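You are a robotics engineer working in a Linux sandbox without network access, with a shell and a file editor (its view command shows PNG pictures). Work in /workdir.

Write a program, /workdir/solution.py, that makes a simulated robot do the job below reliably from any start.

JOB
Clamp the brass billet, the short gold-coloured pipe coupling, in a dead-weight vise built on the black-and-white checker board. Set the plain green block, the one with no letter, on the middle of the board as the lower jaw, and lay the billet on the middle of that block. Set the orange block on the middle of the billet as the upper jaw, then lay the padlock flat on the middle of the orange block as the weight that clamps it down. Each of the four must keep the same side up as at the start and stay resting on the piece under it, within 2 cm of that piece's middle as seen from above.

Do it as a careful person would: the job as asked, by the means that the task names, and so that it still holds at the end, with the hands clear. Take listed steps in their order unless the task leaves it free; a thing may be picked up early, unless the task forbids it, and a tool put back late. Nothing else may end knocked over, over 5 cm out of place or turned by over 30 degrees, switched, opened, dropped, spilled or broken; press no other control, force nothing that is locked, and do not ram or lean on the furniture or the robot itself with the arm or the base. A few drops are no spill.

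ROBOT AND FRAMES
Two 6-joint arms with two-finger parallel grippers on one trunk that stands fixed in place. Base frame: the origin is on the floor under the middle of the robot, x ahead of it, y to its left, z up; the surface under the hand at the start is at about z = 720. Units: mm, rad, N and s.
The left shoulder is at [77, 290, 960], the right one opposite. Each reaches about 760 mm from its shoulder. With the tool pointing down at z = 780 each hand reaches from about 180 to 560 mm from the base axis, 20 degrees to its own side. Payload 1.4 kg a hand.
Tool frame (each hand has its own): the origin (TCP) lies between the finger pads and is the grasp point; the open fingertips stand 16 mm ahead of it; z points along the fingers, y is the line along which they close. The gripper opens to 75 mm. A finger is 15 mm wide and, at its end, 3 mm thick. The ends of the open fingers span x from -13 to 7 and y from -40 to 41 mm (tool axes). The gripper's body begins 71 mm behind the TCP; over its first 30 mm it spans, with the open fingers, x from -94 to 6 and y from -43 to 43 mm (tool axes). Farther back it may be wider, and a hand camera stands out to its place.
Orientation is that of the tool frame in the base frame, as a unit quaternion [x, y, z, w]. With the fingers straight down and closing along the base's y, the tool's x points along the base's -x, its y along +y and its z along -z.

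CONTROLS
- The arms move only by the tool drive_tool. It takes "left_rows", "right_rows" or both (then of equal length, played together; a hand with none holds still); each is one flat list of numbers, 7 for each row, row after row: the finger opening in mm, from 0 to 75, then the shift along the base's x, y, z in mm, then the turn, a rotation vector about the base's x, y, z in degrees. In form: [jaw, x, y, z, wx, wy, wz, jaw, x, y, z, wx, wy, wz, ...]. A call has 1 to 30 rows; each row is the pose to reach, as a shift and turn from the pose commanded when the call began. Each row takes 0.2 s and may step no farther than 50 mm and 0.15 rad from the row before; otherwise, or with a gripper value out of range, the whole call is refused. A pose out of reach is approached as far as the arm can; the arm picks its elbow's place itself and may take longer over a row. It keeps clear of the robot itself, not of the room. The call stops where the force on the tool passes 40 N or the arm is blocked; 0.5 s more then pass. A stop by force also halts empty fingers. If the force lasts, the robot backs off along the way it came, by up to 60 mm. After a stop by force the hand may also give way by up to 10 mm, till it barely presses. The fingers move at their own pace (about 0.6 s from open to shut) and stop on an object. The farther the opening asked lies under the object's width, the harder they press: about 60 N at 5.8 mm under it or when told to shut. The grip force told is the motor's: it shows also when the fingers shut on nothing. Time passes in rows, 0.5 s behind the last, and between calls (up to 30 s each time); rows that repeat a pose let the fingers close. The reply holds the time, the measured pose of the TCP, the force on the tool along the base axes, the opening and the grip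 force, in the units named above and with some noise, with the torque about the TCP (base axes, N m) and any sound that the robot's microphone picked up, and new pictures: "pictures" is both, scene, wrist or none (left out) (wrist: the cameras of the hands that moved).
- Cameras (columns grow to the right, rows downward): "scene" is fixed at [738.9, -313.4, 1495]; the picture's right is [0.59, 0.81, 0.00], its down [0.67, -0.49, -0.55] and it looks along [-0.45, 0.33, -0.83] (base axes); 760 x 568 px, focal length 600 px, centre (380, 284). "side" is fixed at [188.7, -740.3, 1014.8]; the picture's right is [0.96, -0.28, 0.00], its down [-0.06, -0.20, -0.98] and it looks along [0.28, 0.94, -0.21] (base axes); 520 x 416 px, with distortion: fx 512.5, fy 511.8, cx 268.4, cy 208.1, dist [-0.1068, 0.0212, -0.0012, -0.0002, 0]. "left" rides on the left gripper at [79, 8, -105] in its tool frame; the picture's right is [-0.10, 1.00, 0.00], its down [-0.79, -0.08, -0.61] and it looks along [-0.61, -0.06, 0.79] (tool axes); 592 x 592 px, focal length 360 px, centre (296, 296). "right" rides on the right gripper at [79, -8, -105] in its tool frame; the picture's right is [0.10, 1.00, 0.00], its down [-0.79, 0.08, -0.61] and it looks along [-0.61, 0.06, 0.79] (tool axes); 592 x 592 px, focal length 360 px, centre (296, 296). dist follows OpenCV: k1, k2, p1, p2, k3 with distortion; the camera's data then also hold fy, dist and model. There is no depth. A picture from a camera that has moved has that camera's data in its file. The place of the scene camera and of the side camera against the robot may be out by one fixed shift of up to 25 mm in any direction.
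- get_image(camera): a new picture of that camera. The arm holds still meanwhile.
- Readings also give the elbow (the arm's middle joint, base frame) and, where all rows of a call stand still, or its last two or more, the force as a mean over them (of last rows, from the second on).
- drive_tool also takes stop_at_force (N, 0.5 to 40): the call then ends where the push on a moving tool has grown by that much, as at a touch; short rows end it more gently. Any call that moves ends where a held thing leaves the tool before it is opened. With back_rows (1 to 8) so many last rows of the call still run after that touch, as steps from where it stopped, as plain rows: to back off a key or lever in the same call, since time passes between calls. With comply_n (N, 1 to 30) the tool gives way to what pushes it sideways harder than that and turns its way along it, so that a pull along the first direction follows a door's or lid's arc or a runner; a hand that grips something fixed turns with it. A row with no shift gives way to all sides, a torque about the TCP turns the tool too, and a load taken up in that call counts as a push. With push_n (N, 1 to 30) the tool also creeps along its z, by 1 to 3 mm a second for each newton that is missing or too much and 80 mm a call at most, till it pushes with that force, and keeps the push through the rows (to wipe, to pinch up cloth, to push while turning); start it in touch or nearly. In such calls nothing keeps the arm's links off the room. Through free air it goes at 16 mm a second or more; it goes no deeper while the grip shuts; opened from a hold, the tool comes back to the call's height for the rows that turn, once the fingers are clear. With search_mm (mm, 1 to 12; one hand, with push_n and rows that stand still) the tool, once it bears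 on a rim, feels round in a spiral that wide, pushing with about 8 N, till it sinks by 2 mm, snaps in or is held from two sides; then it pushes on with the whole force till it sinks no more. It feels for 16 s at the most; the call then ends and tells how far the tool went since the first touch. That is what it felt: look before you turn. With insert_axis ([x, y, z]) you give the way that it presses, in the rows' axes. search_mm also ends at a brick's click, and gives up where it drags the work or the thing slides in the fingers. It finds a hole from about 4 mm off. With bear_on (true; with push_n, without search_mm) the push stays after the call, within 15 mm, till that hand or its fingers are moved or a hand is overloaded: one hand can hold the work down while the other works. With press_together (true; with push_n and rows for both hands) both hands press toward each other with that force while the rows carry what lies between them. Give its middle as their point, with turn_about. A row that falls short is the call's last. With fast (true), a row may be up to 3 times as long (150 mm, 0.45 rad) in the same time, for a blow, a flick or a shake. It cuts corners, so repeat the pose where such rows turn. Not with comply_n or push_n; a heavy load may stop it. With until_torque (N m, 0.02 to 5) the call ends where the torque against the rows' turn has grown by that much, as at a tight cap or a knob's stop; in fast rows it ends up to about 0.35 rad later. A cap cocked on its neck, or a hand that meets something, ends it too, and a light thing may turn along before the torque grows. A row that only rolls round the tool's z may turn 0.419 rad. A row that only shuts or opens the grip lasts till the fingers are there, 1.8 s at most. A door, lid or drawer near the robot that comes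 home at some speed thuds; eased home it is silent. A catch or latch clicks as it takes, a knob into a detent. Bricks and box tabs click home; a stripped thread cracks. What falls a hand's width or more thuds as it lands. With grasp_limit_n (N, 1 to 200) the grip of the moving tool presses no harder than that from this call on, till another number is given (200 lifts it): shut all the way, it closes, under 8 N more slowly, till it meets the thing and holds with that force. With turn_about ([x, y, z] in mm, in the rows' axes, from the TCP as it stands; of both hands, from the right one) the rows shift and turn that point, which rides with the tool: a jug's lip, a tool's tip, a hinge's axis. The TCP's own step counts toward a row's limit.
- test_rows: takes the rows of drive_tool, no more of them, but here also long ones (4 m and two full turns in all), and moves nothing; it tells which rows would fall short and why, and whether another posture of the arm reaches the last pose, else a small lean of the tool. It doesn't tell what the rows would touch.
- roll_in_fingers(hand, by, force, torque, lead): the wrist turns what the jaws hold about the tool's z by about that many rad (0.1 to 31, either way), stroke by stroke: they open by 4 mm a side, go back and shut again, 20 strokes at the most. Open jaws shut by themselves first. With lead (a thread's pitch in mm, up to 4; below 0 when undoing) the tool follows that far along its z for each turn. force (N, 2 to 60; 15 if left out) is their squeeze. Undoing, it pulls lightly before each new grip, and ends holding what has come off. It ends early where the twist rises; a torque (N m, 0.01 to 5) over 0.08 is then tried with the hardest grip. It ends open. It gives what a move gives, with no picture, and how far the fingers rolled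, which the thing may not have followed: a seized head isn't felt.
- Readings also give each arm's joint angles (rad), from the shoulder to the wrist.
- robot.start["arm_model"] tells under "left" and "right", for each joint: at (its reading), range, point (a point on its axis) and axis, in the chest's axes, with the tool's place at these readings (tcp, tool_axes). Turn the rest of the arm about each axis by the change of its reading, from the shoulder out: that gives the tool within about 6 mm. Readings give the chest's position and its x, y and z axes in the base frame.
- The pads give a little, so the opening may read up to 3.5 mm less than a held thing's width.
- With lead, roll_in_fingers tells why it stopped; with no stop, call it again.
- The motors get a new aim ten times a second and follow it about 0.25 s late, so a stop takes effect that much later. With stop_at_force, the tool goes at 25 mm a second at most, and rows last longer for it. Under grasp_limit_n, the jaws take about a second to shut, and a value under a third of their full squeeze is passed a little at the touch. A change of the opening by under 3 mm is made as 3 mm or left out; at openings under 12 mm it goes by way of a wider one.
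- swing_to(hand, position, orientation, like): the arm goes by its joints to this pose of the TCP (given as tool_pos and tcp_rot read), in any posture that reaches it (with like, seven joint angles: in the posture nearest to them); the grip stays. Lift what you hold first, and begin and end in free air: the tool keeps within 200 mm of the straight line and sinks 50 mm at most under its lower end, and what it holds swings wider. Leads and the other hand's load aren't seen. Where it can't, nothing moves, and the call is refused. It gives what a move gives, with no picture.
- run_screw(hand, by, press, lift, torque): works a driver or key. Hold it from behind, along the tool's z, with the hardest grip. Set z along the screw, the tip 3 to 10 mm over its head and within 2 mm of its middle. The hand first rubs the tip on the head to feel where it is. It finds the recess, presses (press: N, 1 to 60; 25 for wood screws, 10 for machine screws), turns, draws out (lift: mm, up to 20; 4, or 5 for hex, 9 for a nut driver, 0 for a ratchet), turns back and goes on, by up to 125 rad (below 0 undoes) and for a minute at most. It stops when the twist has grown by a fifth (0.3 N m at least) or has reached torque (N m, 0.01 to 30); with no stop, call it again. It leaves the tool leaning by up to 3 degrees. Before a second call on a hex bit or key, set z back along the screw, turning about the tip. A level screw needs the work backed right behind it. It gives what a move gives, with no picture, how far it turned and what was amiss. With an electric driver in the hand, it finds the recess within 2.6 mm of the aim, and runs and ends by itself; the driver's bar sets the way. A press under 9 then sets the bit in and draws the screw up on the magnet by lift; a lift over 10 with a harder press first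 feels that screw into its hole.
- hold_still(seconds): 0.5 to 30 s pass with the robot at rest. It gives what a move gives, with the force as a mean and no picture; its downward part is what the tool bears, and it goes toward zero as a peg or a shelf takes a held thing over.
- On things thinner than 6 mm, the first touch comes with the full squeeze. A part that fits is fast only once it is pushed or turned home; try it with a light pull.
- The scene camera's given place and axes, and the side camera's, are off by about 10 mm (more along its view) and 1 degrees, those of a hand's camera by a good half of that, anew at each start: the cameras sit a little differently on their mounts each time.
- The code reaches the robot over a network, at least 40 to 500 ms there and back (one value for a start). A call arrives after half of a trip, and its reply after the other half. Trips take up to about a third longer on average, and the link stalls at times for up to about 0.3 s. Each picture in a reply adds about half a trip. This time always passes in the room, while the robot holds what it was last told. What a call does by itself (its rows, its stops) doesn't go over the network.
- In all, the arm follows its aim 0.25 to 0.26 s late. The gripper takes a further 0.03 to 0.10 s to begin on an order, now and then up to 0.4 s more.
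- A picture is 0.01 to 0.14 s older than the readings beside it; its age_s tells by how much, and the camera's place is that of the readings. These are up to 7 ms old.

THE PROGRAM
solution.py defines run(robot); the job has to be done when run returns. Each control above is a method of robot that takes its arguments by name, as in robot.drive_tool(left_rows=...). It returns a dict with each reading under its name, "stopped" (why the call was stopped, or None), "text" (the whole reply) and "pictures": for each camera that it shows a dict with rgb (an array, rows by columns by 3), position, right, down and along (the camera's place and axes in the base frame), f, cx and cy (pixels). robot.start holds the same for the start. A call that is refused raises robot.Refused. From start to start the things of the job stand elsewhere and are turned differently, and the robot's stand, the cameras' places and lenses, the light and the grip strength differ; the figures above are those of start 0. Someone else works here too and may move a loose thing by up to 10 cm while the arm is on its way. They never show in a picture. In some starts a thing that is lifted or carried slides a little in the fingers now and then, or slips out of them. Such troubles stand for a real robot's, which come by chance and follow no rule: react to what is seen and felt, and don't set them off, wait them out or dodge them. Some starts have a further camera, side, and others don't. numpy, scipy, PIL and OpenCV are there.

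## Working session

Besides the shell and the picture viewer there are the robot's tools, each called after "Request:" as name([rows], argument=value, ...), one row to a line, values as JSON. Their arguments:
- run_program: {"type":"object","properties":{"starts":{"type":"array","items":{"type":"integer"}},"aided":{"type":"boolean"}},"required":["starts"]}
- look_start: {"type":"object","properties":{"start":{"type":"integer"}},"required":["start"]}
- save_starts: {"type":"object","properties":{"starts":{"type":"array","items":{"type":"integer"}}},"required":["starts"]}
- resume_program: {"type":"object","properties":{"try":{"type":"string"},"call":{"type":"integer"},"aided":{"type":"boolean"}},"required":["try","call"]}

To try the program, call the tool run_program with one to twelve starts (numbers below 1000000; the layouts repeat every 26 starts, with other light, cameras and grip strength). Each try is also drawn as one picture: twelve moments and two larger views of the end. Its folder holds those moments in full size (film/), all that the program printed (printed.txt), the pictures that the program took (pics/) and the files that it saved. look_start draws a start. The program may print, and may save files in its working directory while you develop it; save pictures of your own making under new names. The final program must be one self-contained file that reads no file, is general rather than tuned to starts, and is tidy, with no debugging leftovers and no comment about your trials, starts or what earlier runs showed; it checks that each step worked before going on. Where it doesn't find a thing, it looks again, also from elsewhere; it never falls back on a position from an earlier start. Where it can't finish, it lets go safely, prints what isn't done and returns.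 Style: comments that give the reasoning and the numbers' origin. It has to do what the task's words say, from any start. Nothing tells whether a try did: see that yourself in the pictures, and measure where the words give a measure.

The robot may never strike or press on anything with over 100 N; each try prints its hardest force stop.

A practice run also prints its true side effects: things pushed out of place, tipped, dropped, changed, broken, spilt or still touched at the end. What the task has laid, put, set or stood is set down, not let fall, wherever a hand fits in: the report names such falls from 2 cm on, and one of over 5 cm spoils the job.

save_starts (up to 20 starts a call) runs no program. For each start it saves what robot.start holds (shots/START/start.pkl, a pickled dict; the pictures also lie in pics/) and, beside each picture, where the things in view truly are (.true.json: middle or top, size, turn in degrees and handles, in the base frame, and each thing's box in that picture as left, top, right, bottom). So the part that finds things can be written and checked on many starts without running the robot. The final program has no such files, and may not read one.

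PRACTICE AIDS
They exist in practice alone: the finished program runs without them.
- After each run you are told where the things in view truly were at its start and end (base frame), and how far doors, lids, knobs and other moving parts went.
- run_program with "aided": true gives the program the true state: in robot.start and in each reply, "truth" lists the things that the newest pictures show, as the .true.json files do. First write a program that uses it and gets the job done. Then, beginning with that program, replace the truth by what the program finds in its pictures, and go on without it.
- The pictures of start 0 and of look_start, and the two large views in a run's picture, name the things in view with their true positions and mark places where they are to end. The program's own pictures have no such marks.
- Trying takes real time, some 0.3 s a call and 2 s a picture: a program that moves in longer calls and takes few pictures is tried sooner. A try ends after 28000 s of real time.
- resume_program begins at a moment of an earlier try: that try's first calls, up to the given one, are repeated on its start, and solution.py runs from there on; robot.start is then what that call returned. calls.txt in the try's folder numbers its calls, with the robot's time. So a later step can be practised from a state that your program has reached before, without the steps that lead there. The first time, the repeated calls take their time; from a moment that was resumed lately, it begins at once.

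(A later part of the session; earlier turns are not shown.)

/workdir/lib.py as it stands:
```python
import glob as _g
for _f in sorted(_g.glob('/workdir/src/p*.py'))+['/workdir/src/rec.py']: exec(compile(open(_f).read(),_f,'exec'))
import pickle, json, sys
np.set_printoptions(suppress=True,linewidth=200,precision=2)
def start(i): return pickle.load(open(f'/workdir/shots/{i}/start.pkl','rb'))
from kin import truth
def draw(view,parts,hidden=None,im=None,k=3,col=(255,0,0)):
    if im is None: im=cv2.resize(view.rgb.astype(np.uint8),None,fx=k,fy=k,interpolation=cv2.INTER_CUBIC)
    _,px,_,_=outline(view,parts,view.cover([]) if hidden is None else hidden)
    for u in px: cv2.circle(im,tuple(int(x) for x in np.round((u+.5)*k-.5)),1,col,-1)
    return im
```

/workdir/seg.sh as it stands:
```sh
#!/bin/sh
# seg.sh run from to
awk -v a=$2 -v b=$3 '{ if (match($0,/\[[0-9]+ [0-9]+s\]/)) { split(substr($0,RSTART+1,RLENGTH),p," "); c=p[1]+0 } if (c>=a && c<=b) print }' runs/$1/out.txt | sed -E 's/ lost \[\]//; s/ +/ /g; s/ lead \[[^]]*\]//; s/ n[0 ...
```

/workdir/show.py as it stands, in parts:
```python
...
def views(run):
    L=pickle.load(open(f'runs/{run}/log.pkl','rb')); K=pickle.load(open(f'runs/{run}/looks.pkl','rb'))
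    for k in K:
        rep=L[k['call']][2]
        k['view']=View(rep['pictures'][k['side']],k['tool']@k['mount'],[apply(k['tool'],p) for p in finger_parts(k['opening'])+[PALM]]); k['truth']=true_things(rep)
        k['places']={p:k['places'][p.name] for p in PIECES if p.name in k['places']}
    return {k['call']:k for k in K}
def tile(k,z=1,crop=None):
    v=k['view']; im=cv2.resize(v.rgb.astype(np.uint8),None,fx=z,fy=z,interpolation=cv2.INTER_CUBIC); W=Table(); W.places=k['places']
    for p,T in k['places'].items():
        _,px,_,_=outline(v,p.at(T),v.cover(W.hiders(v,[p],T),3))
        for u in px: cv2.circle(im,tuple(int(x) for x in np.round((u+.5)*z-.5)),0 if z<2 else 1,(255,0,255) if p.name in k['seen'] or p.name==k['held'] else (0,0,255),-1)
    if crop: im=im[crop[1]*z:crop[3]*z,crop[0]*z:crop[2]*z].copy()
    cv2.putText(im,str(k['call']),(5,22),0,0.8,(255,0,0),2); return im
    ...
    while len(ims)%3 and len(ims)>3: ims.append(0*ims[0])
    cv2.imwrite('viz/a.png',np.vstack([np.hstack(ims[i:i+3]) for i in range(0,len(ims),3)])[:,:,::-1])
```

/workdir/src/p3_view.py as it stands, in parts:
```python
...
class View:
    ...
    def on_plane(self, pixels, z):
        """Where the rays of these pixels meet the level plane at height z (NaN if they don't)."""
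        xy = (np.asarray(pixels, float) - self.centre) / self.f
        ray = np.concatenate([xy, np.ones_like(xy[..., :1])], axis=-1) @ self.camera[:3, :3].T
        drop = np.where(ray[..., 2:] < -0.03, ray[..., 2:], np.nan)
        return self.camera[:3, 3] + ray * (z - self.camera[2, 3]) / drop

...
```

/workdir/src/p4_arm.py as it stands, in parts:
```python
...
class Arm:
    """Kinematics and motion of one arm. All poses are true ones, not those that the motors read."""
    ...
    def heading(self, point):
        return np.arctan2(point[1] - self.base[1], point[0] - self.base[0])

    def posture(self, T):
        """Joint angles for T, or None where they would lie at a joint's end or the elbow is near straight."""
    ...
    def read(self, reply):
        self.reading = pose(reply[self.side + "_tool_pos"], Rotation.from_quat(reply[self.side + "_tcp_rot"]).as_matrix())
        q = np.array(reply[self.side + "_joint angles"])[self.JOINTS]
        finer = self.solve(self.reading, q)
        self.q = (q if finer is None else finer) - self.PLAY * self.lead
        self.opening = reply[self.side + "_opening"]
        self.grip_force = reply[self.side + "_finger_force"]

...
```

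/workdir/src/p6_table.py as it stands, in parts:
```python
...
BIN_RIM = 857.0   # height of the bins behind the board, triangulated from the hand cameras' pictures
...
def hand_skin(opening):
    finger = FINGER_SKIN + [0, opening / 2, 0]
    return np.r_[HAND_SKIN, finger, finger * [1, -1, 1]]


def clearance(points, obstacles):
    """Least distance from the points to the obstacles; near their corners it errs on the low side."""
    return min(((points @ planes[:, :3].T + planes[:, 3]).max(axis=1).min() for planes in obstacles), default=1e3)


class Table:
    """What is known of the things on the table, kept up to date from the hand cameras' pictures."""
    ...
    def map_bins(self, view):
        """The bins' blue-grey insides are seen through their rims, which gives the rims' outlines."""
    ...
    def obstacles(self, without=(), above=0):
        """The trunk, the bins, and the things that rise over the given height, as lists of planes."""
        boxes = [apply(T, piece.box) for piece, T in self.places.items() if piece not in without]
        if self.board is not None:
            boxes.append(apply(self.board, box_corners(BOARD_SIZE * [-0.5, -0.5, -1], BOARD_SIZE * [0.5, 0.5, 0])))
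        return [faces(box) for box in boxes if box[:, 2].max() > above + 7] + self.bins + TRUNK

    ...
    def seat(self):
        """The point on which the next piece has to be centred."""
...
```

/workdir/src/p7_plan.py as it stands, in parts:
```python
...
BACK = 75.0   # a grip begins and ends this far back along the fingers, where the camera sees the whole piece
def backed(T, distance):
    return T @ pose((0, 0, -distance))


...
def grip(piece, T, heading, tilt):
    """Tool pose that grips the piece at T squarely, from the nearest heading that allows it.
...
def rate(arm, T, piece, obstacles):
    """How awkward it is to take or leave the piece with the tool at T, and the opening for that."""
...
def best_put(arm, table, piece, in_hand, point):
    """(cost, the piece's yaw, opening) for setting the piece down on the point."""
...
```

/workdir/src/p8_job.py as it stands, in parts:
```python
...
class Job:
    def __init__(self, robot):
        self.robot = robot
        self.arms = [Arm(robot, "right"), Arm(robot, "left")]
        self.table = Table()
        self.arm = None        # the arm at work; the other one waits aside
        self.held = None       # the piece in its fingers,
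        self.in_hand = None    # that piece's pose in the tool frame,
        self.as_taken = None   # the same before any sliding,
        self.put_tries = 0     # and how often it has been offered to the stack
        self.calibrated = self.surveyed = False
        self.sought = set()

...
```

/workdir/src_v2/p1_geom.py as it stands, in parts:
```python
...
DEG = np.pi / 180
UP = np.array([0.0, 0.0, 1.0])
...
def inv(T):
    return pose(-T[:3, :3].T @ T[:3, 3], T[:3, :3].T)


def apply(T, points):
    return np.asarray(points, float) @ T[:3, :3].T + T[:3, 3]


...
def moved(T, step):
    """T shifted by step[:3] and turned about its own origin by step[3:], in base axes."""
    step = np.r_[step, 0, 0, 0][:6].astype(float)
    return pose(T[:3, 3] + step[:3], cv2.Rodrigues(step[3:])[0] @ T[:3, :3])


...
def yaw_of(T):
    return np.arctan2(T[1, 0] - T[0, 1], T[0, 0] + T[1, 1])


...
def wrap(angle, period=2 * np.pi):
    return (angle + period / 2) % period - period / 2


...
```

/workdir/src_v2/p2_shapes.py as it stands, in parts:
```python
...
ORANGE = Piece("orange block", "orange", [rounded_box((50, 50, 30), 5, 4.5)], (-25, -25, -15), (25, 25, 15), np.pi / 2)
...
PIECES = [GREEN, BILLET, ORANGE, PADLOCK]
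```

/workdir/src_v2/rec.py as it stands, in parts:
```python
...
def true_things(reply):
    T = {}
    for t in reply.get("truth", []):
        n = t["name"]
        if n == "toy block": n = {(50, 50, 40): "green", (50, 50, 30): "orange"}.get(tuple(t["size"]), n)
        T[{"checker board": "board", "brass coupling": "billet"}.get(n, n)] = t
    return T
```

```bash
cd /workdir; for s in 1 7 14 12 3 4 2 6; do echo "== $s"; grep -E "TAKE|PUT|TROUBLE|LOCATE|SET DOWN|RELEASE|cpu|Trace" runs/012_start$s/out.txt | cut -c1-120 | awk '{k=$0; sub(/^\[[0-9]+ [0-9]+s\]/,"",k); if (k!=p) print; p=k}'; done
```

```text
== 1
[37 94s] TAKE green block right heading 62 tilt 30 open 75.0 [451.4 124.6 739.7 -27.7 -0.1 0.1]
[47 116s] PUT green block
[57 135s] RELEASE
[60 141s] TAKE billet right heading 1 tilt 30 open 75.0 [392.9 18.7 733.4 0.6 -0.0 0.0]
[70 160s] PUT billet
[76 170s] RELEASE
[79 176s] TROUBLE no hand can get at the orange block | None
cpu 66.750339679
== 7
[39 102s] TAKE green block left heading -27 tilt 35 open 75.0 [398.0 124.7 739.5 -27.1 0.0 0.1]
[50 129s] PUT green block
[58 145s] RELEASE
[61 151s] TAKE billet left heading 1 tilt 35 open 75.0 [445.7 -9.1 732.1 0.8 -0.1 -0.2]
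[71 170s] PUT billet
[77 181s] RELEASE
[80 187s] TROUBLE no hand can get at the orange block | None
cpu 80.604321333
== 14
[37 97s] TAKE green block left heading -33 tilt 35 open 75.0 [417.7 137.7 739.6 56.5 0.2 -0.0]
[48 123s] PUT green block
[54 136s] RELEASE
[57 143s] TAKE billet left heading 2 tilt 30 open 75.0 [390.6 34.8 733.5 -178.3 0.0 0.1]
[60 151s] TROUBLE the billet has moved | None
[64 157s] TAKE billet left heading -2 tilt 30 open 75.0 [457.2 5.2 733.2 -2.4 -0.0 -0.0]
[74 175s] PUT billet
[75 178s] TROUBLE the left arm was stopped | stopped in row 7 (left hand): the held thing left the tool; the commanded p
[80 185s] TAKE billet left heading -6 tilt 35 open 75.0 [486.7 35.5 732.5 -6.3 -0.1 0.3]
[90 203s] PUT billet
[94 210s] TROUBLE the billet is not seen where the fingers should hold it | None
[96 213s] PUT billet
[102 222s] TROUBLE the billet is not seen where the fingers should hold it | None
[104 225s] PUT billet
[110 234s] TROUBLE the billet is not seen where the fingers should hold it | None
[112 237s] SET DOWN billet [array([462.,  38., 720.])]
[121 252s] RELEASE
[124 257s] TAKE billet left heading -30 tilt 35 open 75.0 [464.7 36.6 732.7 -30.1 0.1 -0.0]
[134 274s] TROUBLE the billet is not seen where the fingers should hold it | None
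[136 277s] PUT billet
[140 284s] TROUBLE the billet is not seen where the fingers should hold it | None
[142 287s] PUT billet
[144 290s] TROUBLE the billet is not seen where the fingers should hold it | None
[146 293s] PUT billet
[150 299s] TROUBLE the billet is not seen where the fingers should hold it | None
[152 302s] SET DOWN billet [array([462.,  38., 720.])]
[162 318s] RELEASE
[165 324s] TAKE billet left heading -30 tilt 35 open 75.0 [463.4 37.5 732.8 -29.9 0.1 -0.0]
[175 341s] PUT billet
[181 351s] RELEASE
[184 357s] TAKE billet left heading -15 tilt 35 open 75.0 [586.8 54.3 783.2 -15.1 0.0 -0.1]
[196 376s] PUT billet
[200 382s] TROUBLE the billet is not seen where the fingers should hold it | None
[202 385s] PUT billet
[203 387s] TROUBLE the left arm was stopped | stopped in row 6 (left hand): the held thing left the tool; the commanded 
[208 394s] TROUBLE no hand can get at the orange block | None
cpu 74.360857507
== 12
[37 94s] TAKE green block left heading -4 tilt 20 open 75.0 [379.0 87.5 739.7 -4.1 0.0 -0.0]
[48 122s] SET DOWN green block [array([390., -93., 720.])]
[56 136s] RELEASE
[59 141s] TAKE green block left heading -45 tilt 20 open 75.0 [389.8 -90.8 740.0 -44.6 0.2 0.2]
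[69 162s] SET DOWN green block [array([385., -10., 720.])]
[77 175s] RELEASE
[80 180s] TAKE green block right heading 45 tilt 20 open 75.0 [387.0 -10.5 738.7 -45.2 0.1 0.0]
[91 212s] SET DOWN green block [array([390., -93., 720.])]
[101 227s] RELEASE
[104 232s] TAKE green block left heading -60 tilt 45 open 75.0 [393.0 -90.9 738.5 -59.9 0.0 -0.1]
[115 263s] PUT green block
[115 263s] TROUBLE the green block cannot be set down as it is held | None
[117 267s] PUT green block
[117 267s] TROUBLE the green block cannot be set down as it is held | None
[119 269s] PUT green block
[119 269s] TROUBLE the green block cannot be set down as it is held | None
[121 272s] SET DOWN green block [array([390., -93., 720.])]
[130 285s] RELEASE
[133 290s] TAKE green block left heading -45 tilt 20 open 75.0 [393.0 -94.8 739.7 -45.4 0.3 0.1]
[143 313s] SET DOWN green block [array([385., -10., 720.])]
[152 326s] RELEASE
[155 332s] TAKE green block right heading 44 tilt 20 open 75.0 [383.9 -11.6 739.0 -45.5 0.1 -0.0]
[166 363s] SET DOWN green block [array([390., -93., 720.])]
[175 377s] RELEASE
[178 382s] TAKE green block left heading -60 tilt 45 open 75.0 [392.6 -93.8 739.1 -60.1 0.1 -0.1]
[189 412s] PUT green block
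[189 412s] TROUBLE the green block cannot be set down as it is held | None
[191 415s] PUT green block
[191 415s] TROUBLE the green block cannot be set down as it is held | None
[193 418s] PUT green block
[193 418s] TROUBLE the green block cannot be set down as it is held | None
[195 420s] SET DOWN green block [array([390., -93., 720.])]
[203 432s] RELEASE
[206 437s] TAKE green block left heading -45 tilt 20 open 75.0 [391.3 -92.1 739.7 -45.0 0.3 0.0]
[216 459s] SET DOWN green block [array([385., -10., 720.])]
[224 472s] RELEASE
[227 477s] TAKE green block right heading 45 tilt 20 open 75.0 [384.7 -7.8 738.7 -45.5 0.2 0.0]
[238 510s] SET DOWN green block [array([390., -93., 720.])]
[247 523s] RELEASE
[250 528s] TAKE green block right heading 30 tilt 20 open 75.0 [392.5 -93.2 739.2 -59.8 0.1 -0.0]
[260 552s] SET DOWN green block [array([385., -10., 720.])]
[269 566s] RELEASE
[272 571s] TAKE green block left heading -45 tilt 45 open 75.0 [386.2 -7.7 739.7 -45.1 0.3 -0.1]
[283 605s] PUT green block
[292 624s] RELEASE
[295 631s] TAKE billet right heading -1 tilt 40 open 75.0 [479.9 -22.1 733.2 -1.1 0.1 0.1]
[306 658s] PUT billet
[307 664s] TROUBLE the right arm was stopped | stopped in row 12 (right hand): the held thing left the tool; the command
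[312 670s] TAKE billet right heading -35 tilt 45 open 75.0 [529.3 -103.6 743.6 145.5 -0.2 0.0]
[322 687s] PUT billet
[328 702s] RELEASE
[331 707s] TAKE orange block left heading 8 tilt 45 open 75.0 [590.1 135.2 736.3 8.4 -0.4 -0.3]
[342 732s] PUT orange block
[350 754s] RELEASE
[353 760s] TAKE padlock right heading -1 tilt 40 open 75.0 [401.2 -193.6 726.9 -0.6 0.1 -0.1]
[364 785s] PUT padlock
[370 802s] RELEASE
[373 808s] LOCATE padlock
cpu 171.70664456100002
== 3
[37 113s] TAKE green block right heading 57 tilt 40 open 75.0 [396.2 80.8 739.7 -33.2 0.0 -0.0]
[47 142s] PUT green block
[56 166s] RELEASE
[59 173s] TAKE billet right heading 1 tilt 35 open 75.0 [502.0 2.0 733.0 0.5 0.1 -0.1]
[62 183s] TROUBLE the billet has moved | None
[66 190s] TAKE billet left heading 0 tilt 25 open 66 [573.5 20.8 733.3 -0.4 -0.0 -0.0]
[77 220s] SET DOWN billet [array([ 431., -104.,  720.])]
[85 238s] RELEASE
[88 244s] TAKE billet right heading -45 tilt 35 open 75.0 [430.3 -104.3 733.3 -44.7 0.1 0.1]
[99 275s] PUT billet
[105 288s] RELEASE
[108 295s] TAKE orange block right heading 71 tilt 40 open 75.0 [550.0 89.6 735.5 -19.2 0.1 0.2]
[120 323s] PUT orange block
[129 344s] RELEASE
[132 351s] TAKE padlock right heading 2 tilt 30 open 75.0 [451.9 -201.6 727.4 1.6 0.0 -0.0]
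[142 373s] PUT padlock
[150 395s] RELEASE
[153 402s] LOCATE padlock
cpu 48.676853528
== 4
[37 106s] TAKE green block right heading 64 tilt 30 open 75.0 [404.5 100.5 739.5 -26.2 0.0 0.1]
[47 130s] PUT green block
[55 147s] RELEASE
[58 154s] TAKE billet right heading -1 tilt 30 open 75.0 [388.9 -78.2 733.3 179.0 -0.1 -0.1]
[68 175s] PUT billet
[70 181s] TROUBLE the billet is not seen where the fingers should hold it | None
[72 184s] TROUBLE the right arm was stopped | stopped in row 5 (right hand): the held thing left the tool; the commanded
[72 184s] PUT billet
[74 188s] TROUBLE the fingers do not hold the billet | None
[79 197s] TAKE orange block left heading 3 tilt 35 open 75.0 [531.8 159.1 732.7 2.8 0.1 0.2]
[90 224s] PUT orange block
[92 230s] TROUBLE what should bear the orange block is not where it was | None
[94 233s] PUT orange block
[96 236s] TROUBLE what should bear the orange block is not where it was | None
[98 240s] PUT orange block
[100 243s] TROUBLE what should bear the orange block is not where it was | None
[102 246s] SET DOWN orange block [array([482.,  73., 720.])]
[112 263s] RELEASE
[115 269s] TAKE orange block left heading -31 tilt 30 open 75.0 [484.4 72.3 732.7 -31.0 0.4 -0.1]
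[125 288s] PUT orange block
[131 300s] RELEASE
[134 306s] TAKE padlock right heading -1 tilt 30 open 75.0 [403.6 -186.6 726.3 -1.4 0.0 0.1]
[145 333s] PUT padlock
[146 336s] TROUBLE the right arm was stopped | stopped in row 6 (right hand): the held thing left the tool; the commande
[151 344s] TAKE padlock right heading -1 tilt 30 open 75.0 [414.9 -172.2 725.9 -1.3 -0.2 0.1]
[161 363s] PUT padlock
[167 376s] RELEASE
[170 382s] LOCATE padlock
cpu 42.343197178
== 2
[37 95s] TAKE green block right heading 30 tilt 20 open 75.0 [381.2 123.8 739.8 30.3 -0.1 -0.0]
[47 115s] PUT green block
[53 128s] RELEASE
[56 134s] TAKE billet right heading 0 tilt 15 open 75.0 [344.1 -52.9 733.4 179.8 -0.0 -0.0]
[68 154s] PUT billet
[69 156s] TROUBLE the right arm was stopped | stopped in row 5 (right hand): the held thing left the tool; the commanded
[74 164s] TAKE billet right heading 9 tilt 20 open 75.0 [370.8 -66.0 730.8 8.5 -0.1 -0.0]
[84 179s] PUT billet
[90 189s] RELEASE
[93 194s] TAKE orange block right heading 47 tilt 45 open 75.0 [522.0 147.5 733.7 46.8 -0.1 -0.0]
[105 213s] PUT orange block
[111 224s] RELEASE
[114 229s] TAKE padlock right heading -1 tilt 15 open 75.0 [340.0 -251.5 727.5 -0.7 -0.0 -0.0]
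[126 248s] PUT padlock
[132 259s] RELEASE
[135 264s] LOCATE padlock
cpu 34.035433573
== 6
[37 100s] TAKE green block right heading 38 tilt 25 open 75.0 [355.6 164.5 739.9 38.1 -0.1 0.1]
[47 122s] PUT green block
[55 139s] RELEASE
[58 145s] TAKE billet left heading 0 tilt 30 open 75.0 [421.8 12.0 733.4 0.5 -0.0 -0.0]
[69 172s] PUT billet
[75 184s] RELEASE
[78 190s] TAKE orange block left heading 63 tilt 35 open 75.0 [516.6 172.4 733.3 -27.4 -0.1 -0.1]
[88 211s] PUT orange block
[95 226s] RELEASE
[98 232s] TAKE padlock right heading 1 tilt 30 open 75.0 [384.7 -75.2 728.7 0.7 0.0 -0.1]
[109 258s] PUT padlock
[110 261s] TROUBLE the right arm was stopped | stopped in row 9 (right hand): the held thing left the tool; the commande
[115 268s] TAKE padlock right heading 48 tilt 30 open 54 [429.3 -54.9 725.8 48.4 -0.1 -0.0]
[125 286s] PUT padlock
[135 302s] RELEASE
[138 308s] LOCATE padlock
cpu 38.816461784000005
```

```bash
cd /workdir && cat > t2.py <<'EOF'
from show import *
import types,re
def job_at(run,call):
    L=pickle.load(open(f'runs/{run}/log.pkl','rb')); V=views(run); k=V[call]
    rob=types.SimpleNamespace(start=L[0][2]); arms=[Arm(rob,'right'),Arm(rob,'left')]
    txt=open(f'runs/{run}/out.txt').read(); txt=txt[txt.index('calibrated'):]
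    for a,m in zip(arms,re.findall(r'array\(\[([^\]]*)\]',txt)[:2]): a.errors=np.array([float(x) for x in m.split(',')])*DEG
    for a in arms: a.mount=next(V[c]['mount'] for c in V if V[c]['side']==a.side)
    W=Table(); W.board=k['board']; W.places=dict(k['places']); W.stack=PIECES[:k['stack']]
    cs=sorted(V); W.map_bins(V[cs[0]]['view']); W.map_bins(V[cs[1]]['view'])
    W.spots=[T[:2,3] for T in [V[cs[3]]['board'],*V[cs[3]]['places'].values()]]
    return arms,W,k
EOF
cat > t9.py <<'EOF'
from t2 import *
for run,call in (('012_start1',79),('012_start7',80),('012_start14',208)):
    arms,W,k=job_at(run,call); W.stack=PIECES[:2]; T=W.places[ORANGE]; print(run,T[:3,3],W.seat(),len(W.bins))
    G=np.dstack(np.meshgrid(np.arange(200,800,10),np.arange(-500,500,10))).reshape(-1,2)
    ins=np.array([clearance(np.array([[x,y,800.]]),W.bins)<0 for x,y in G]); I=G[ins]
    print(' bins',[I[s][np.argmin(I[s,0]+abs(I[s,1]))] for s in(I[:,1]<0,I[:,1]>0)],I[:,0].min())
    for arm in arms:
      for turn in np.arange(4)*np.pi/2:
        h=wrap(yaw_of(T)+turn)
        if abs(wrap(h-arm.heading(T[:3,3])))>95*DEG: continue
        for tilt in (25,35,45):
            g=grip(ORANGE,T,h,tilt*DEG); q=[arm.posture(P) is not None for P in (g,moved(g,UP*25),backed(g,BACK))]
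            obs=W.obstacles([ORANGE],720)
            cl=[round(min(clearance(apply(backed(g,d),hand_skin(75)),[o]) for d in (0,25,50,75))) for o in obs]
            print('  ',arm.side,round(h/DEG),tilt,q,cl,round(rate(arm,g,ORANGE,obs)[0],1),np.round(best_put(arm,W,ORANGE,inv(g)@T,W.seat())[:2],1))
EOF
python3 t9.py
```

```text
012_start1 [619.14 127.44 732.77] [570.16 -43.6  795.07] 2
 bins [array([ 690, -160]), array([610, 190])] 600
   right 27 25 [False, False, False] [50, 50, 99, 52, 190, -35, 290, 325] inf [3.7 0.5]
   right 27 35 [False, False, False] [38, 33, 88, 30, 179, -21, 270, 305] inf [0.  0.5]
   right 27 45 [False, False, True] [31, 32, 75, 20, 174, -5, 239, 274] inf [0.  0.5]
   right 117 25 [False, False, False] [53, 43, 121, 52, 118, -30, 365, 400] inf [3.6 5.2]
   right 117 35 [False, False, False] [40, 38, 121, 30, 97, -14, 373, 408] inf [0.  5.2]
   right 117 45 [False, False, False] [28, 37, 121, 14, 70, 3, 382, 417] inf [0.  5.2]
   left 27 25 [False, False, True] [50, 50, 99, 52, 190, -35, 290, 325] inf [inf  0.]
   left 27 35 [True, True, True] [38, 33, 88, 30, 179, -21, 270, 305] inf [3.6 5.8]
   left 27 45 [True, True, True] [31, 32, 75, 20, 174, -5, 239, 274] inf [0.  5.8]
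   left -63 25 [False, False, True] [56, 43, 121, 78, 206, -29, 353, 388] inf [inf  0.]
   left -63 35 [True, True, True] [68, 61, 121, 85, 223, -42, 333, 368] inf [3.5 1. ]
   left -63 45 [True, True, True] [81, 80, 138, 90, 240, -45, 316, 351] inf [0. 1.]
012_start7 [569.31 165.42 734.23] [584.99   9.02 796.86] 2
 bins [array([ 670, -160]), array([610, 190])] 600
   right -27 25 [False, False, False] [46, 34, 249, 59, 235, -30, 241, 276] inf [inf  0.]
   right -27 35 [False, False, False] [54, 41, 257, 68, 245, -28, 221, 256] inf [2.3 0.5]
   right -27 45 [False, False, False] [63, 52, 265, 72, 255, -19, 189, 224] inf [0.  0.5]
   right 63 25 [False, False, False] [40, 44, 173, 41, 168, -18, 303, 338] inf [inf  0.]
   right 63 35 [False, False, False] [38, 30, 152, 31, 149, -5, 282, 317] inf [2.5 5.2]
   right 63 45 [False, False, True] [30, 16, 137, 9, 124, 9, 265, 300] inf [0.  5.2]
   left -27 25 [True, True, True] [46, 34, 249, 59, 235, -30, 241, 276] inf [inf  0.]
   left -27 35 [True, True, True] [54, 41, 257, 68, 245, -28, 221, 256] inf [0.7 5.8]
   left -27 45 [True, True, True] [63, 52, 265, 72, 255, -19, 189, 224] inf [0.  5.8]
   left 63 25 [True, True, True] [40, 44, 173, 41, 168, -18, 303, 338] inf [inf  0.]
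   left 63 35 [True, True, True] [38, 30, 152, 31, 149, -5, 282, 317] inf [0.8 4.2]
   left 63 45 [True, True, True] [30, 16, 137, 9, 124, 9, 265, 300] 13.3 [0.  4.2]
012_start14 [575.3  152.36 733.54] [597.65  52.09 795.88] 2
 bins [array([ 630, -150]), array([600, 200])] 590
   right -25 25 [False, False, False] [19, 19, 124, 21, 206, -18, 245, 280] inf [inf  0.]
   right -25 35 [False, False, False] [22, 26, 124, 21, 214, -18, 224, 259] inf [inf  0.]
   right -25 45 [False, False, False] [27, 30, 124, 20, 222, -18, 193, 228] inf [0.6 0.5]
   right 65 25 [False, False, False] [16, 12, 76, 25, 130, -5, 311, 346] inf [inf  0.]
   right 65 35 [False, False, False] [8, 1, 62, 22, 113, 7, 294, 329] inf [inf  0.]
   right 65 45 [False, False, True] [6, -8, 47, 7, 99, 22, 277, 312] inf [0.7 5.2]
   left -25 25 [True, True, True] [19, 19, 124, 21, 206, -18, 245, 280] inf [inf  0.]
   left -25 35 [True, True, True] [22, 26, 124, 21, 214, -18, 224, 259] inf [0.1 5.8]
   left -25 45 [True, True, True] [27, 30, 124, 20, 222, -18, 193, 228] inf [0.  5.8]
   left 65 25 [True, True, False] [16, 12, 76, 25, 130, -5, 311, 346] inf [inf  0.]
   left 65 35 [True, True, False] [8, 1, 62, 22, 113, 7, 294, 329] inf [0.1 4.2]
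   left 65 45 [True, True, False] [6, -8, 47, 7, 99, 22, 277, 312] inf [0.  4.2]
```

```bash
cd /workdir && ./seg.sh 012_start4 66 80; ./seg.sh 012_start4 143 151;  ./seg.sh 012_start12 304 312; ./seg.sh 012_start14 72 104; python3 - <<'EOF'
import pickle
for run,cs in (('012_start4',(71,72,146)),('012_start12',(307,)),('012_start14',(75,203)),('012_start6',(110,))):
    L=pickle.load(open(f'runs/{run}/log.pkl','rb'))
    for c in cs: print(run,c,L[c][2]['text'][:900].replace('\n',' | '),'\n')
EOF
```

```text
 [67 174s] follow to [390.6 -73.5 755.5] miss [-0.3 -0.7 -1.1 -0.3 0.4 -0.1] F [0.1, 0.2, -3.2]
[68 175s] look tool [390.3 -74.2 754.4] open 51.2 seen ['green', 'orange', 'padlock'] stack 1
 held billet in hand [ 0.8 0.4 11.1] pose [395.1 -73.9 744.4 178.8 0.3 0.2] fit (0.75, 0.8, 7) TRUE [[383.0, -69.0, 747.0], 1]
[68 175s] PUT billet
 [69 180s] follow to [565.9 -24.3 812. ] miss [-1.3 0.4 0. 0. 0.2 0. ] F [-7.8, -3.8, 0.3]
[70 181s] TROUBLE the billet is not seen where the fingers should hold it | None
[70 181s] RECOVER
[72 184s] TROUBLE the arm was stopped | stopped in row 5 (right hand): the held thing left the tool; the commanded pose is now the measured one
[72 184s] PUT billet
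 [73 186s] follow to [565.9 -24.3 832. ] miss [ 0.5 0.2 -0.3 0. 0.2 -0.1] F [-1.1, -1.1, -2.4]
[74 188s] TROUBLE the fingers do not hold the billet | None
[74 188s] RECOVER
 [77 193s] follow to [545.6 -37.1 876.6] miss [ 0.1 -0.6 -2.1 -0.2 0.2 -0.2] F [5.9, 3.6, 0.1]
[79 197s] look tool [545. -36.5 874.1] open 74.9 seen ['billet', 'orange'] stack 1
 offset [-5.6 0.3 0.2] board False true [-2. 0. 34.] yaw -59.0 
[79 197s] TAKE orange block heading 3 tilt 35 open 75.0 [531.8 159.1 732.7 2.8 0.1 0.2]
 [80 204s] follow to [ 240. -375. 960.] miss [-2.3 0.3 0.2 -0.1 -0.2 0.3] F [0.8, 0.7, -1.1]
 [144 332s] follow to [ 400.9 -187.4 753.9] miss [-2. -0.4 -2.6 -0.2 0.7 0. ] F [0.7, -0.4, -3.7]
[145 333s] look tool [ 398.9 -187.8 751.5] open 39.4 seen ['green'] stack 3
 held padlock in hand [ 0.9 0.3 15.8] pose [406.0 -187.6 737.3 -0.8 -1.2 0.1] fit (0.77, 0.85, 31) TRUE [[405.0, -182.0, 739.0], 1]
[145 333s] PUT padlock
[146 336s] TROUBLE the arm was stopped | stopped in row 6 (right hand): the held thing left the tool; the commanded pose is now the measured one
[146 336s] RECOVER
 [149 342s] follow to [ 412.9 -149.1 843.1] miss [-0. 1.2 -0.5 0.1 0.2 0.2] F [3.7, 1.7, -1.8]
[151 344s] look tool [ 412.6 -148. 842.8] open 74.9 seen ['green', 'padlock'] stack 3
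[151 344s] TAKE padlock heading -1 tilt 30 open 75.0 [414.9 -172.2 725.9 -1.3 -0.2 0.1]
 [305 658s] follow to [476.2 -19. 756.5] miss [-1.5 -1.8 -4.3 -0.5 0.6 -0. ] F [-0.4, 1.4, -3.1]
[306 658s] look tool [474.8 -21. 752.2] open 51.3 seen ['green', 'orange'] stack 1
 held billet in hand [ 0.6 0.1 10.8] pose [481.3 -20.9 743.5 -0.4 0.3 0.2] fit (0.94, 0.94, 1) TRUE [[488.0, -21.0, 743.0], 1]
[306 658s] PUT billet
[307 664s] TROUBLE the arm was stopped | stopped in row 12 (right hand): the held thing left the tool; the commanded pose is now the measured one
[307 664s] RECOVER
 [310 668s] follow to [535.7 -77.7 852.6] miss [ 0.5 0.2 -1.6 -0.1 0.4 0.1] F [4.9, 2.2, -0.9]
[312 670s] look tool [535. -78.2 850. ] open 74.8 seen ['green', 'billet'] stack 1
[312 670s] TAKE billet heading -35 tilt 45 open 75.0 [529.3 -103.6 743.6 145.5 -0.2 0.0]
 [73 174s] follow to [453.4 4.5 757.1] miss [-0.9 0.8 -4.7 0. 0.5 -0.1] F [-2.6, 2.3, -2.0]
[74 175s] look tool [452.5 5.4 752.6] open 51.3 seen ['orange', 'padlock'] stack 1
 held billet in hand [ 1. -0.6 11.6] pose [457.3 4.5 742.0 -3.0 0.3 -0.0] fit (0.9, 0.9, 1) TRUE [[455.0, -6.0, 743.0], 0]
[74 175s] PUT billet
[75 178s] TROUBLE the arm was stopped | stopped in row 7 (left hand): the held thing left the tool; the commanded pose is now the measured one
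[75 178s] RECOVER
 [78 182s] follow to [485.6 61.6 837.1] miss [ 1.3 -1. -0.8 -0.2 -0. -0.3] F [3.5, -2.0, -0.8]
[80 185s] look tool [485.1 60.9 836.7] open 74.7 seen ['green', 'billet', 'orange'] stack 1
[80 185s] TAKE billet heading -6 tilt 35 open 75.0 [486.7 35.5 732.5 -6.3 -0.1 0.3]
 [81 189s] follow to [438.2 40.8 802.1] miss [-0.7 0.9 -0.1 -0.1 -0.1 -0.2] F [1.3, -0.4, -0.5]
[83 191s] look tool [437.5 41.7 802.2] open 74.7 seen ['green', 'billet', 'orange'] stack 1
 [84 194s] follow to [455.8 38.9 776.4] miss [ 0. -0.5 1.9 -0. -0.4 0.1] F [-4.1, 2.3, 2.1]
[85 194s] look tool [455.9 38.4 778.2] open 74.7 seen ['green', 'billet', 'orange'] stack 1
 [86 197s] follow to [479.8 35.7 740.3] miss [ 0.3 -0.5 1.3 -0. -0.3 0. ] F [-3.3, 2.6, 2.1]
[87 198s] look tool [480.3 35.2 741.6] open 74.7 seen ['green', 'billet', 'orange'] stack 1
 [89 202s] follow to [481.7 34.3 756.7] miss [-0. -0.6 -2.2 0. 0.5 -0.4] F [0.8, -0.6, -2.6]
[90 203s] look tool [481.7 33.6 754.6] open 51.3 seen ['orange'] stack 1
 held billet in hand [ 1. -0.5 11.4] pose [487.3 32.5 744.7 -6.4 0.0 0.1] fit (0.4, 0.63, 7) TRUE [[484.0, 21.0, 745.0], 1]
[90 203s] PUT billet
 [91 207s] follow to [585.4 52.8 812.6] miss [-3. 1.7 -2.3 0.4 0.6 0.1] F [-8.0, 3.4, -0.6]
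[92 208s] look tool [582.5 54.5 810.4] open 51.3 seen ['green', 'orange'] stack 1
 held billet in hand [ 1. -0.8 11.4] pose [587.7 52.4 800.5 -14.9 0.5 -0.6] fit (0.65, 0.65, 7) TRUE [[585.0, 39.0, 802.0], 1]
 offset [-3.8 2.8 18.4] board False true [-5. 3. 52.] yaw -106.0 
 [93 210s] follow to [586.2 51.8 796.6] miss [-3.3 2.2 -4.2 0.7 0.7 0.1] F [-1.8, 1.0, 0.3]
[94 210s] TROUBLE the billet is not seen where the fingers should hold it | None
[94 210s] RECOVER
 [96 213s] follow to [582.8 54. 804.2] miss [-1.5 1. -6.9 0.2 0.6 0. ] F [0.8, -1.1, -3.8]
[96 213s] PUT billet
 [97 216s] follow to [586.2 51.8 832. ] miss [ 0.5 0.3 -3.4 0.4 0.3 -0.1] F [2.1, -1.1, -2.0]
[98 216s] look tool [586.7 52.3 828.5] open 51.3 seen ['green'] stack 1
 held billet in hand [ 0.9 -0.8 11.4] pose [592.0 50.2 818.6 -15.1 0.3 -0.4] fit (0.53, 0.57, 14) TRUE [[589.0, 37.0, 819.0], 1]
 offset [-0.5 1. 35.7] board False true [-1. 1. 69.] yaw -107.0 
 [99 219s] follow to [587.2 51.4 798.8] miss [-1. 0.4 1.3 0.3 0.5 -0.3] F [0.1, 0.4, 0.9]
[100 220s] look tool [586.1 51.9 800. ] open 51.3 seen ['green'] stack 1
 held billet in hand [ 1. -0.7 11.4] pose [591.4 49.7 790.1 -15.4 0.5 -0.3] fit (0.59, 0.59, 7) TRUE [[589.0, 36.0, 792.0], 1]
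 offset [-0.2 0.1 8.2] board False true [-1. 0. 42.] yaw -107.0 
 [101 222s] follow to [586.3 51.8 795.3] miss [-1.1 -0.1 0.6 0.2 0.4 0. ] F [0.7, 0.3, 0.4]
[102 222s] TROUBLE the billet is not seen where the fingers should hold it | None
[102 222s] RECOVER
 [104 225s] follow to [585. 51.7 807.8] miss [-0.8 1.2 -6. 0.1 0.6 0.1] F [-0.2, 0.1, -2.8]
[104 225s] PUT billet
012_start4 71 t: 182.3 | left_tool_pos: [227.3, 377.2, 963.5] | left_tcp_rot: [0.001, 0.998, 0.008, 0.061] | left_wrist_force: [-0.1, -0.3, 0.7] | left_mean force: [1.17, -0.05, 0.01] | left_torque: [0.03, 0.02, 0.03] | left_opening: 74.9 | left_finger_force: 0.1 | left_joint angles: [-0.374, -0.293, 0.0, 2.126, 1.19, 1.541, -0.374] | left_elbow: [7.9, 279.2, 1213.1] | right_tool_pos: [556.6, -14.4, 811.1] | right_tcp_rot: [-0.248, 0.935, 0.081, 0.239] | right_wrist_force: [-5.4, -3.4, 0.1] | right_mean force: [-6.26, -3.16, -0.09] | right_torque: [-0.01, 0.01, 0.01] | right_opening: 50.9 | right_finger_force: 58.0 | right_joint angles: [0.51, 1.037, 0.0, 0.983, 0.613, 1.532, 0.0] | right_elbow: [276.1, -178.9, 1093.9] | right joints allow a turn about the tool's z of: [2.094, -2.094] | chest position: [-0.0, -0.0, 960.2] | chest axes: [[1.0, 0.0, 0.0], [0.0, 1.0, 0.0], [0.0, 0.0, 1.0]] 

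012_start4 72 t: 184.4 | left_tool_pos: [227.2, 377.3, 963.5] | left_tcp_rot: [0.0, 0.998, 0.008, 0.061] | left_wrist_force: [0.1, 0.0, 0.0] | left_torque: [0.0, 0.01, 0.01] | left_opening: 74.9 | left_finger_force: 0.1 | left_joint angles: [-0.374, -0.291, 0.0, 2.126, 1.19, 1.541, -0.374] | left_elbow: [7.9, 280.0, 1213.1] | right_tool_pos: [555.9, -15.1, 821.6] | right_tcp_rot: [-0.249, 0.936, 0.081, 0.236] | right_wrist_force: [-0.1, 0.2, 0.4] | right_torque: [-0.03, 0.01, 0.01] | right_opening: 0.0 | right_finger_force: 33.8 | right_joint angles: [0.51, 1.028, 0.0, 0.953, 0.658, 1.532, 0.0] | right_elbow: [274.9, -180.1, 1096.1] | right joints allow a turn about the tool's z of: [2.094, -2.094] | chest position: [-0.0, -0.0, 960.2] | chest axes: [[1.0, 0.0, 0.0], [0.0, 1.0, 0.0], [0.0, 0.0, 1.0]] | stopped in row 5 (right hand): the held thing left the tool; the commanded pose is now the measured one 

012_start4 146 t: 336.0 | left_tool_pos: [229.4, 378.1, 960.6] | left_tcp_rot: [0.002, 0.998, 0.011, 0.065] | left_wrist_force: [0.6, 0.1, 0.2] | left_torque: [0.02, 0.01, 0.02] | left_opening: 74.9 | left_finger_force: 0.1 | left_joint angles: [-0.37, -0.293, 0.0, 2.136, 1.169, 1.545, -0.372] | left_elbow: [7.1, 279.9, 1212.9] | right_tool_pos: [430.9, -136.8, 797.1] | right_tcp_rot: [-0.07, 0.966, 0.032, 0.248] | right_wrist_force: [-0.6, 0.4, 0.2] | right_torque: [-0.01, -0.02, -0.01] | right_opening: 0.0 | right_finger_force: 44.7 | right_joint angles: [0.433, 0.468, 0.0, 2.065, 0.115, 1.681, 0.258] | right_elbow: [186.0, -241.9, 1196.2] | right joints allow a turn about the tool's z of: [1.745, -2.443] | chest position: [-0.0, -0.0, 960.2] | chest axes: [[1.0, 0.0, 0.0], [0.0, 1.0, 0.0], [0.0, 0.0, 1.0]] | stopped in row 6 (right hand): the held thing left the tool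; the commanded pose is now the measured one 

012_start12 307 t: 663.5 | left_tool_pos: [243.6, 377.6, 963.6] | left_tcp_rot: [-0.031, 0.994, 0.008, 0.104] | left_wrist_force: [-1.0, -1.0, -1.1] | left_torque: [0.01, -0.01, 0.01] | left_opening: 75.0 | left_finger_force: 0.1 | left_joint angles: [-0.377, -0.311, 0.0, 2.136, 1.114, 1.517, -0.309] | left_elbow: [4.0, 278.1, 1210.9] | right_tool_pos: [576.8, -77.3, 823.3] | right_tcp_rot: [0.14, 0.921, -0.016, 0.364] | right_wrist_force: [-1.5, 0.6, 0.1] | right_torque: [0.0, 0.08, 0.11] | right_opening: 0.0 | right_finger_force: 43.4 | right_joint angles: [0.49, 0.857, 0.0, 1.349, 0.314, 2.014, 0.648] | right_elbow: [253.9, -196.1, 1133.1] | right joints allow a turn about the tool's z of: [1.396, -2.793] | chest position: [-0.1, -0.1, 960.1] | chest axes: [[1.0, 0.0, 0.0], [0.0, 1.0, 0.0], [0.0, 0.0, 1.0]] | stopped in row 12 (right hand): the held thing left the tool; the commanded pose is now the measured one 

012_start14 75 t: 177.5 | left_tool_pos: [509.8, 38.9, 800.3] | left_tcp_rot: [0.088, 0.957, -0.047, 0.271] | left_wrist_force: [-1.1, 0.2, -2.6] | left_torque: [0.03, -0.01, 0.1] | left_opening: 0.0 | left_finger_force: 40.4 | left_joint angles: [0.546, 0.796, 0.0, 1.494, 0.311, 1.719, 0.321] | left_elbow: [237.9, 191.1, 1145.0] | right_tool_pos: [228.2, -377.2, 957.6] | right_tcp_rot: [0.026, 0.997, 0.007, 0.071] | right_wrist_force: [0.8, -0.4, 0.8] | right_torque: [-0.04, 0.06, -0.01] | right_opening: 75.0 | right_finger_force: 0.0 | right_joint angles: [-0.408, -0.293, 0.0, 2.147, 1.162, 1.504, -0.354] | right_elbow: [8.2, -278.1, 1212.8] | left joints allow a turn about the tool's z of: [2.443, -1.745] | chest position: [-0.0, -0.2, 960.0] | chest axes: [[1.0, 0.0, 0.0], [0.0, 1.0, 0.0], [0.0, 0.0, 1.0]] |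 stopped in row 7 (left hand): the held thing left the tool; the commanded pose is now the measured one 

012_start14 203 t: 387.1 | left_tool_pos: [588.6, 33.3, 839.7] | left_tcp_rot: [0.115, 0.94, -0.065, 0.314] | left_wrist_force: [-0.5, 0.1, 0.0] | left_torque: [0.01, 0.05, 0.01] | left_opening: 0.0 | left_finger_force: 37.5 | left_joint angles: [0.478, 0.953, 0.0, 1.079, 0.463, 1.662, 0.202] | left_elbow: [269.1, 192.1, 1113.0] | right_tool_pos: [228.2, -377.3, 957.7] | right_tcp_rot: [0.025, 0.997, 0.007, 0.071] | right_wrist_force: [0.5, -0.1, 0.6] | right_torque: [0.0, -0.02, 0.03] | right_opening: 75.0 | right_finger_force: 0.1 | right_joint angles: [-0.408, -0.293, 0.0, 2.147, 1.162, 1.506, -0.354] | right_elbow: [8.2, -278.1, 1212.8] | left joints allow a turn about the tool's z of: [2.269, -1.745] | chest position: [-0.0, -0.2, 960.0] | chest axes: [[1.0, 0.0, 0.0], [0.0, 1.0, 0.0], [0.0, 0.0, 1.0]] | stopped in row 6 (left hand): the held thing left the tool; the commanded pose is now the measured one 

012_start6 110 t: 261.1 | left_tool_pos: [252.4, 380.4, 964.6] | left_tcp_rot: [-0.005, 0.993, 0.013, 0.12] | left_wrist_force: [-0.9, -0.6, -0.2] | left_torque: [0.02, -0.01, 0.06] | left_opening: 75.1 | left_finger_force: 0.0 | left_joint angles: [-0.372, -0.305, 0.0, 2.129, 1.084, 1.51, -0.354] | left_elbow: [5.0, 278.3, 1212.0] | right_tool_pos: [442.1, -46.9, 855.7] | right_tcp_rot: [-0.217, 0.935, 0.052, 0.277] | right_wrist_force: [0.5, -0.6, -0.5] | right_torque: [-0.01, 0.0, -0.01] | right_opening: 0.0 | right_finger_force: 39.2 | right_joint angles: [0.613, 0.476, 0.0, 1.796, 0.305, 1.679, 0.126] | right_elbow: [176.1, -219.1, 1195.1] | right joints allow a turn about the tool's z of: [1.92, -2.269] | chest position: [-0.0, 0.1, 960.2] | chest axes: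 [[1.0, 0.0, 0.0], [0.0, 1.0, 0.0], [0.0, 0.0, 1.0]] | stopped in row 9 (right hand): the held thing left the tool; the commanded pose is now the measured one 
```

```bash
cd /workdir && cat > t10.py <<'EOF'
from show import *
ims=[]
for run,cs in (('012_start4',(68,70,145)),('012_start14',(74,90,94))):
    L=pickle.load(open(f'runs/{run}/log.pkl','rb')); V=views(run); row=[]
    for c in cs:
        if c in V: row.append(tile(V[c],3,(200,110,420,360)))
        else:
            p=list(L[c][2]['pictures'].values())[0]['rgb']; im=cv2.resize(p,None,fx=3,fy=3,interpolation=cv2.INTER_CUBIC)[330:1080,600:1260].copy(); cv2.putText(im,str(c),(5,22),0,0.8,(255,0,0),2); row.append(im)
            print(c,true_things(L[c][2]).get('billet'))
    ims.append(np.hstack(row))
cv2.imwrite('viz/a.png',np.vstack(ims)[:,:,::-1])
from t2 import job_at
ims=[]
for run,call in (('012_start1',79),('012_start7',80),('012_start14',208)):
    V=views(run); cs=sorted(V); v=V[cs[0]]['view']; W=Table(); W.map_bins(v); im=v.rgb.astype(np.uint8).copy()
    yy,xx=np.mgrid[0:592:4,0:592:4]; P=v.on_plane(np.dstack([xx,yy]).reshape(-1,2),BIN_RIM-1)
    for u,p in zip(np.dstack([xx,yy]).reshape(-1,2),P):
        if np.isfinite(p).all() and clearance(p[None],W.bins)<0: cv2.circle(im,(int(u[0]),int(u[1])),0,(255,0,0),-1)
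    ims.append(im)
cv2.imwrite('viz/b.png',np.hstack(ims)[:,:,::-1])
EOF
python3 t10.py
```

```text
70 {'name': 'brass coupling', 'centre': [552.0, -17.0, 784.0], 'size': [52.0, 31.0, 27.0], 'yaw': -59.0, 'tilt': 1, 'foot_top_z': [770.0, 797.0]}
94 {'name': 'brass coupling', 'centre': [586.0, 39.0, 784.0], 'size': [52.0, 31.0, 27.0], 'yaw': -106.0, 'tilt': 1, 'foot_top_z': [770.0, 798.0]}
```

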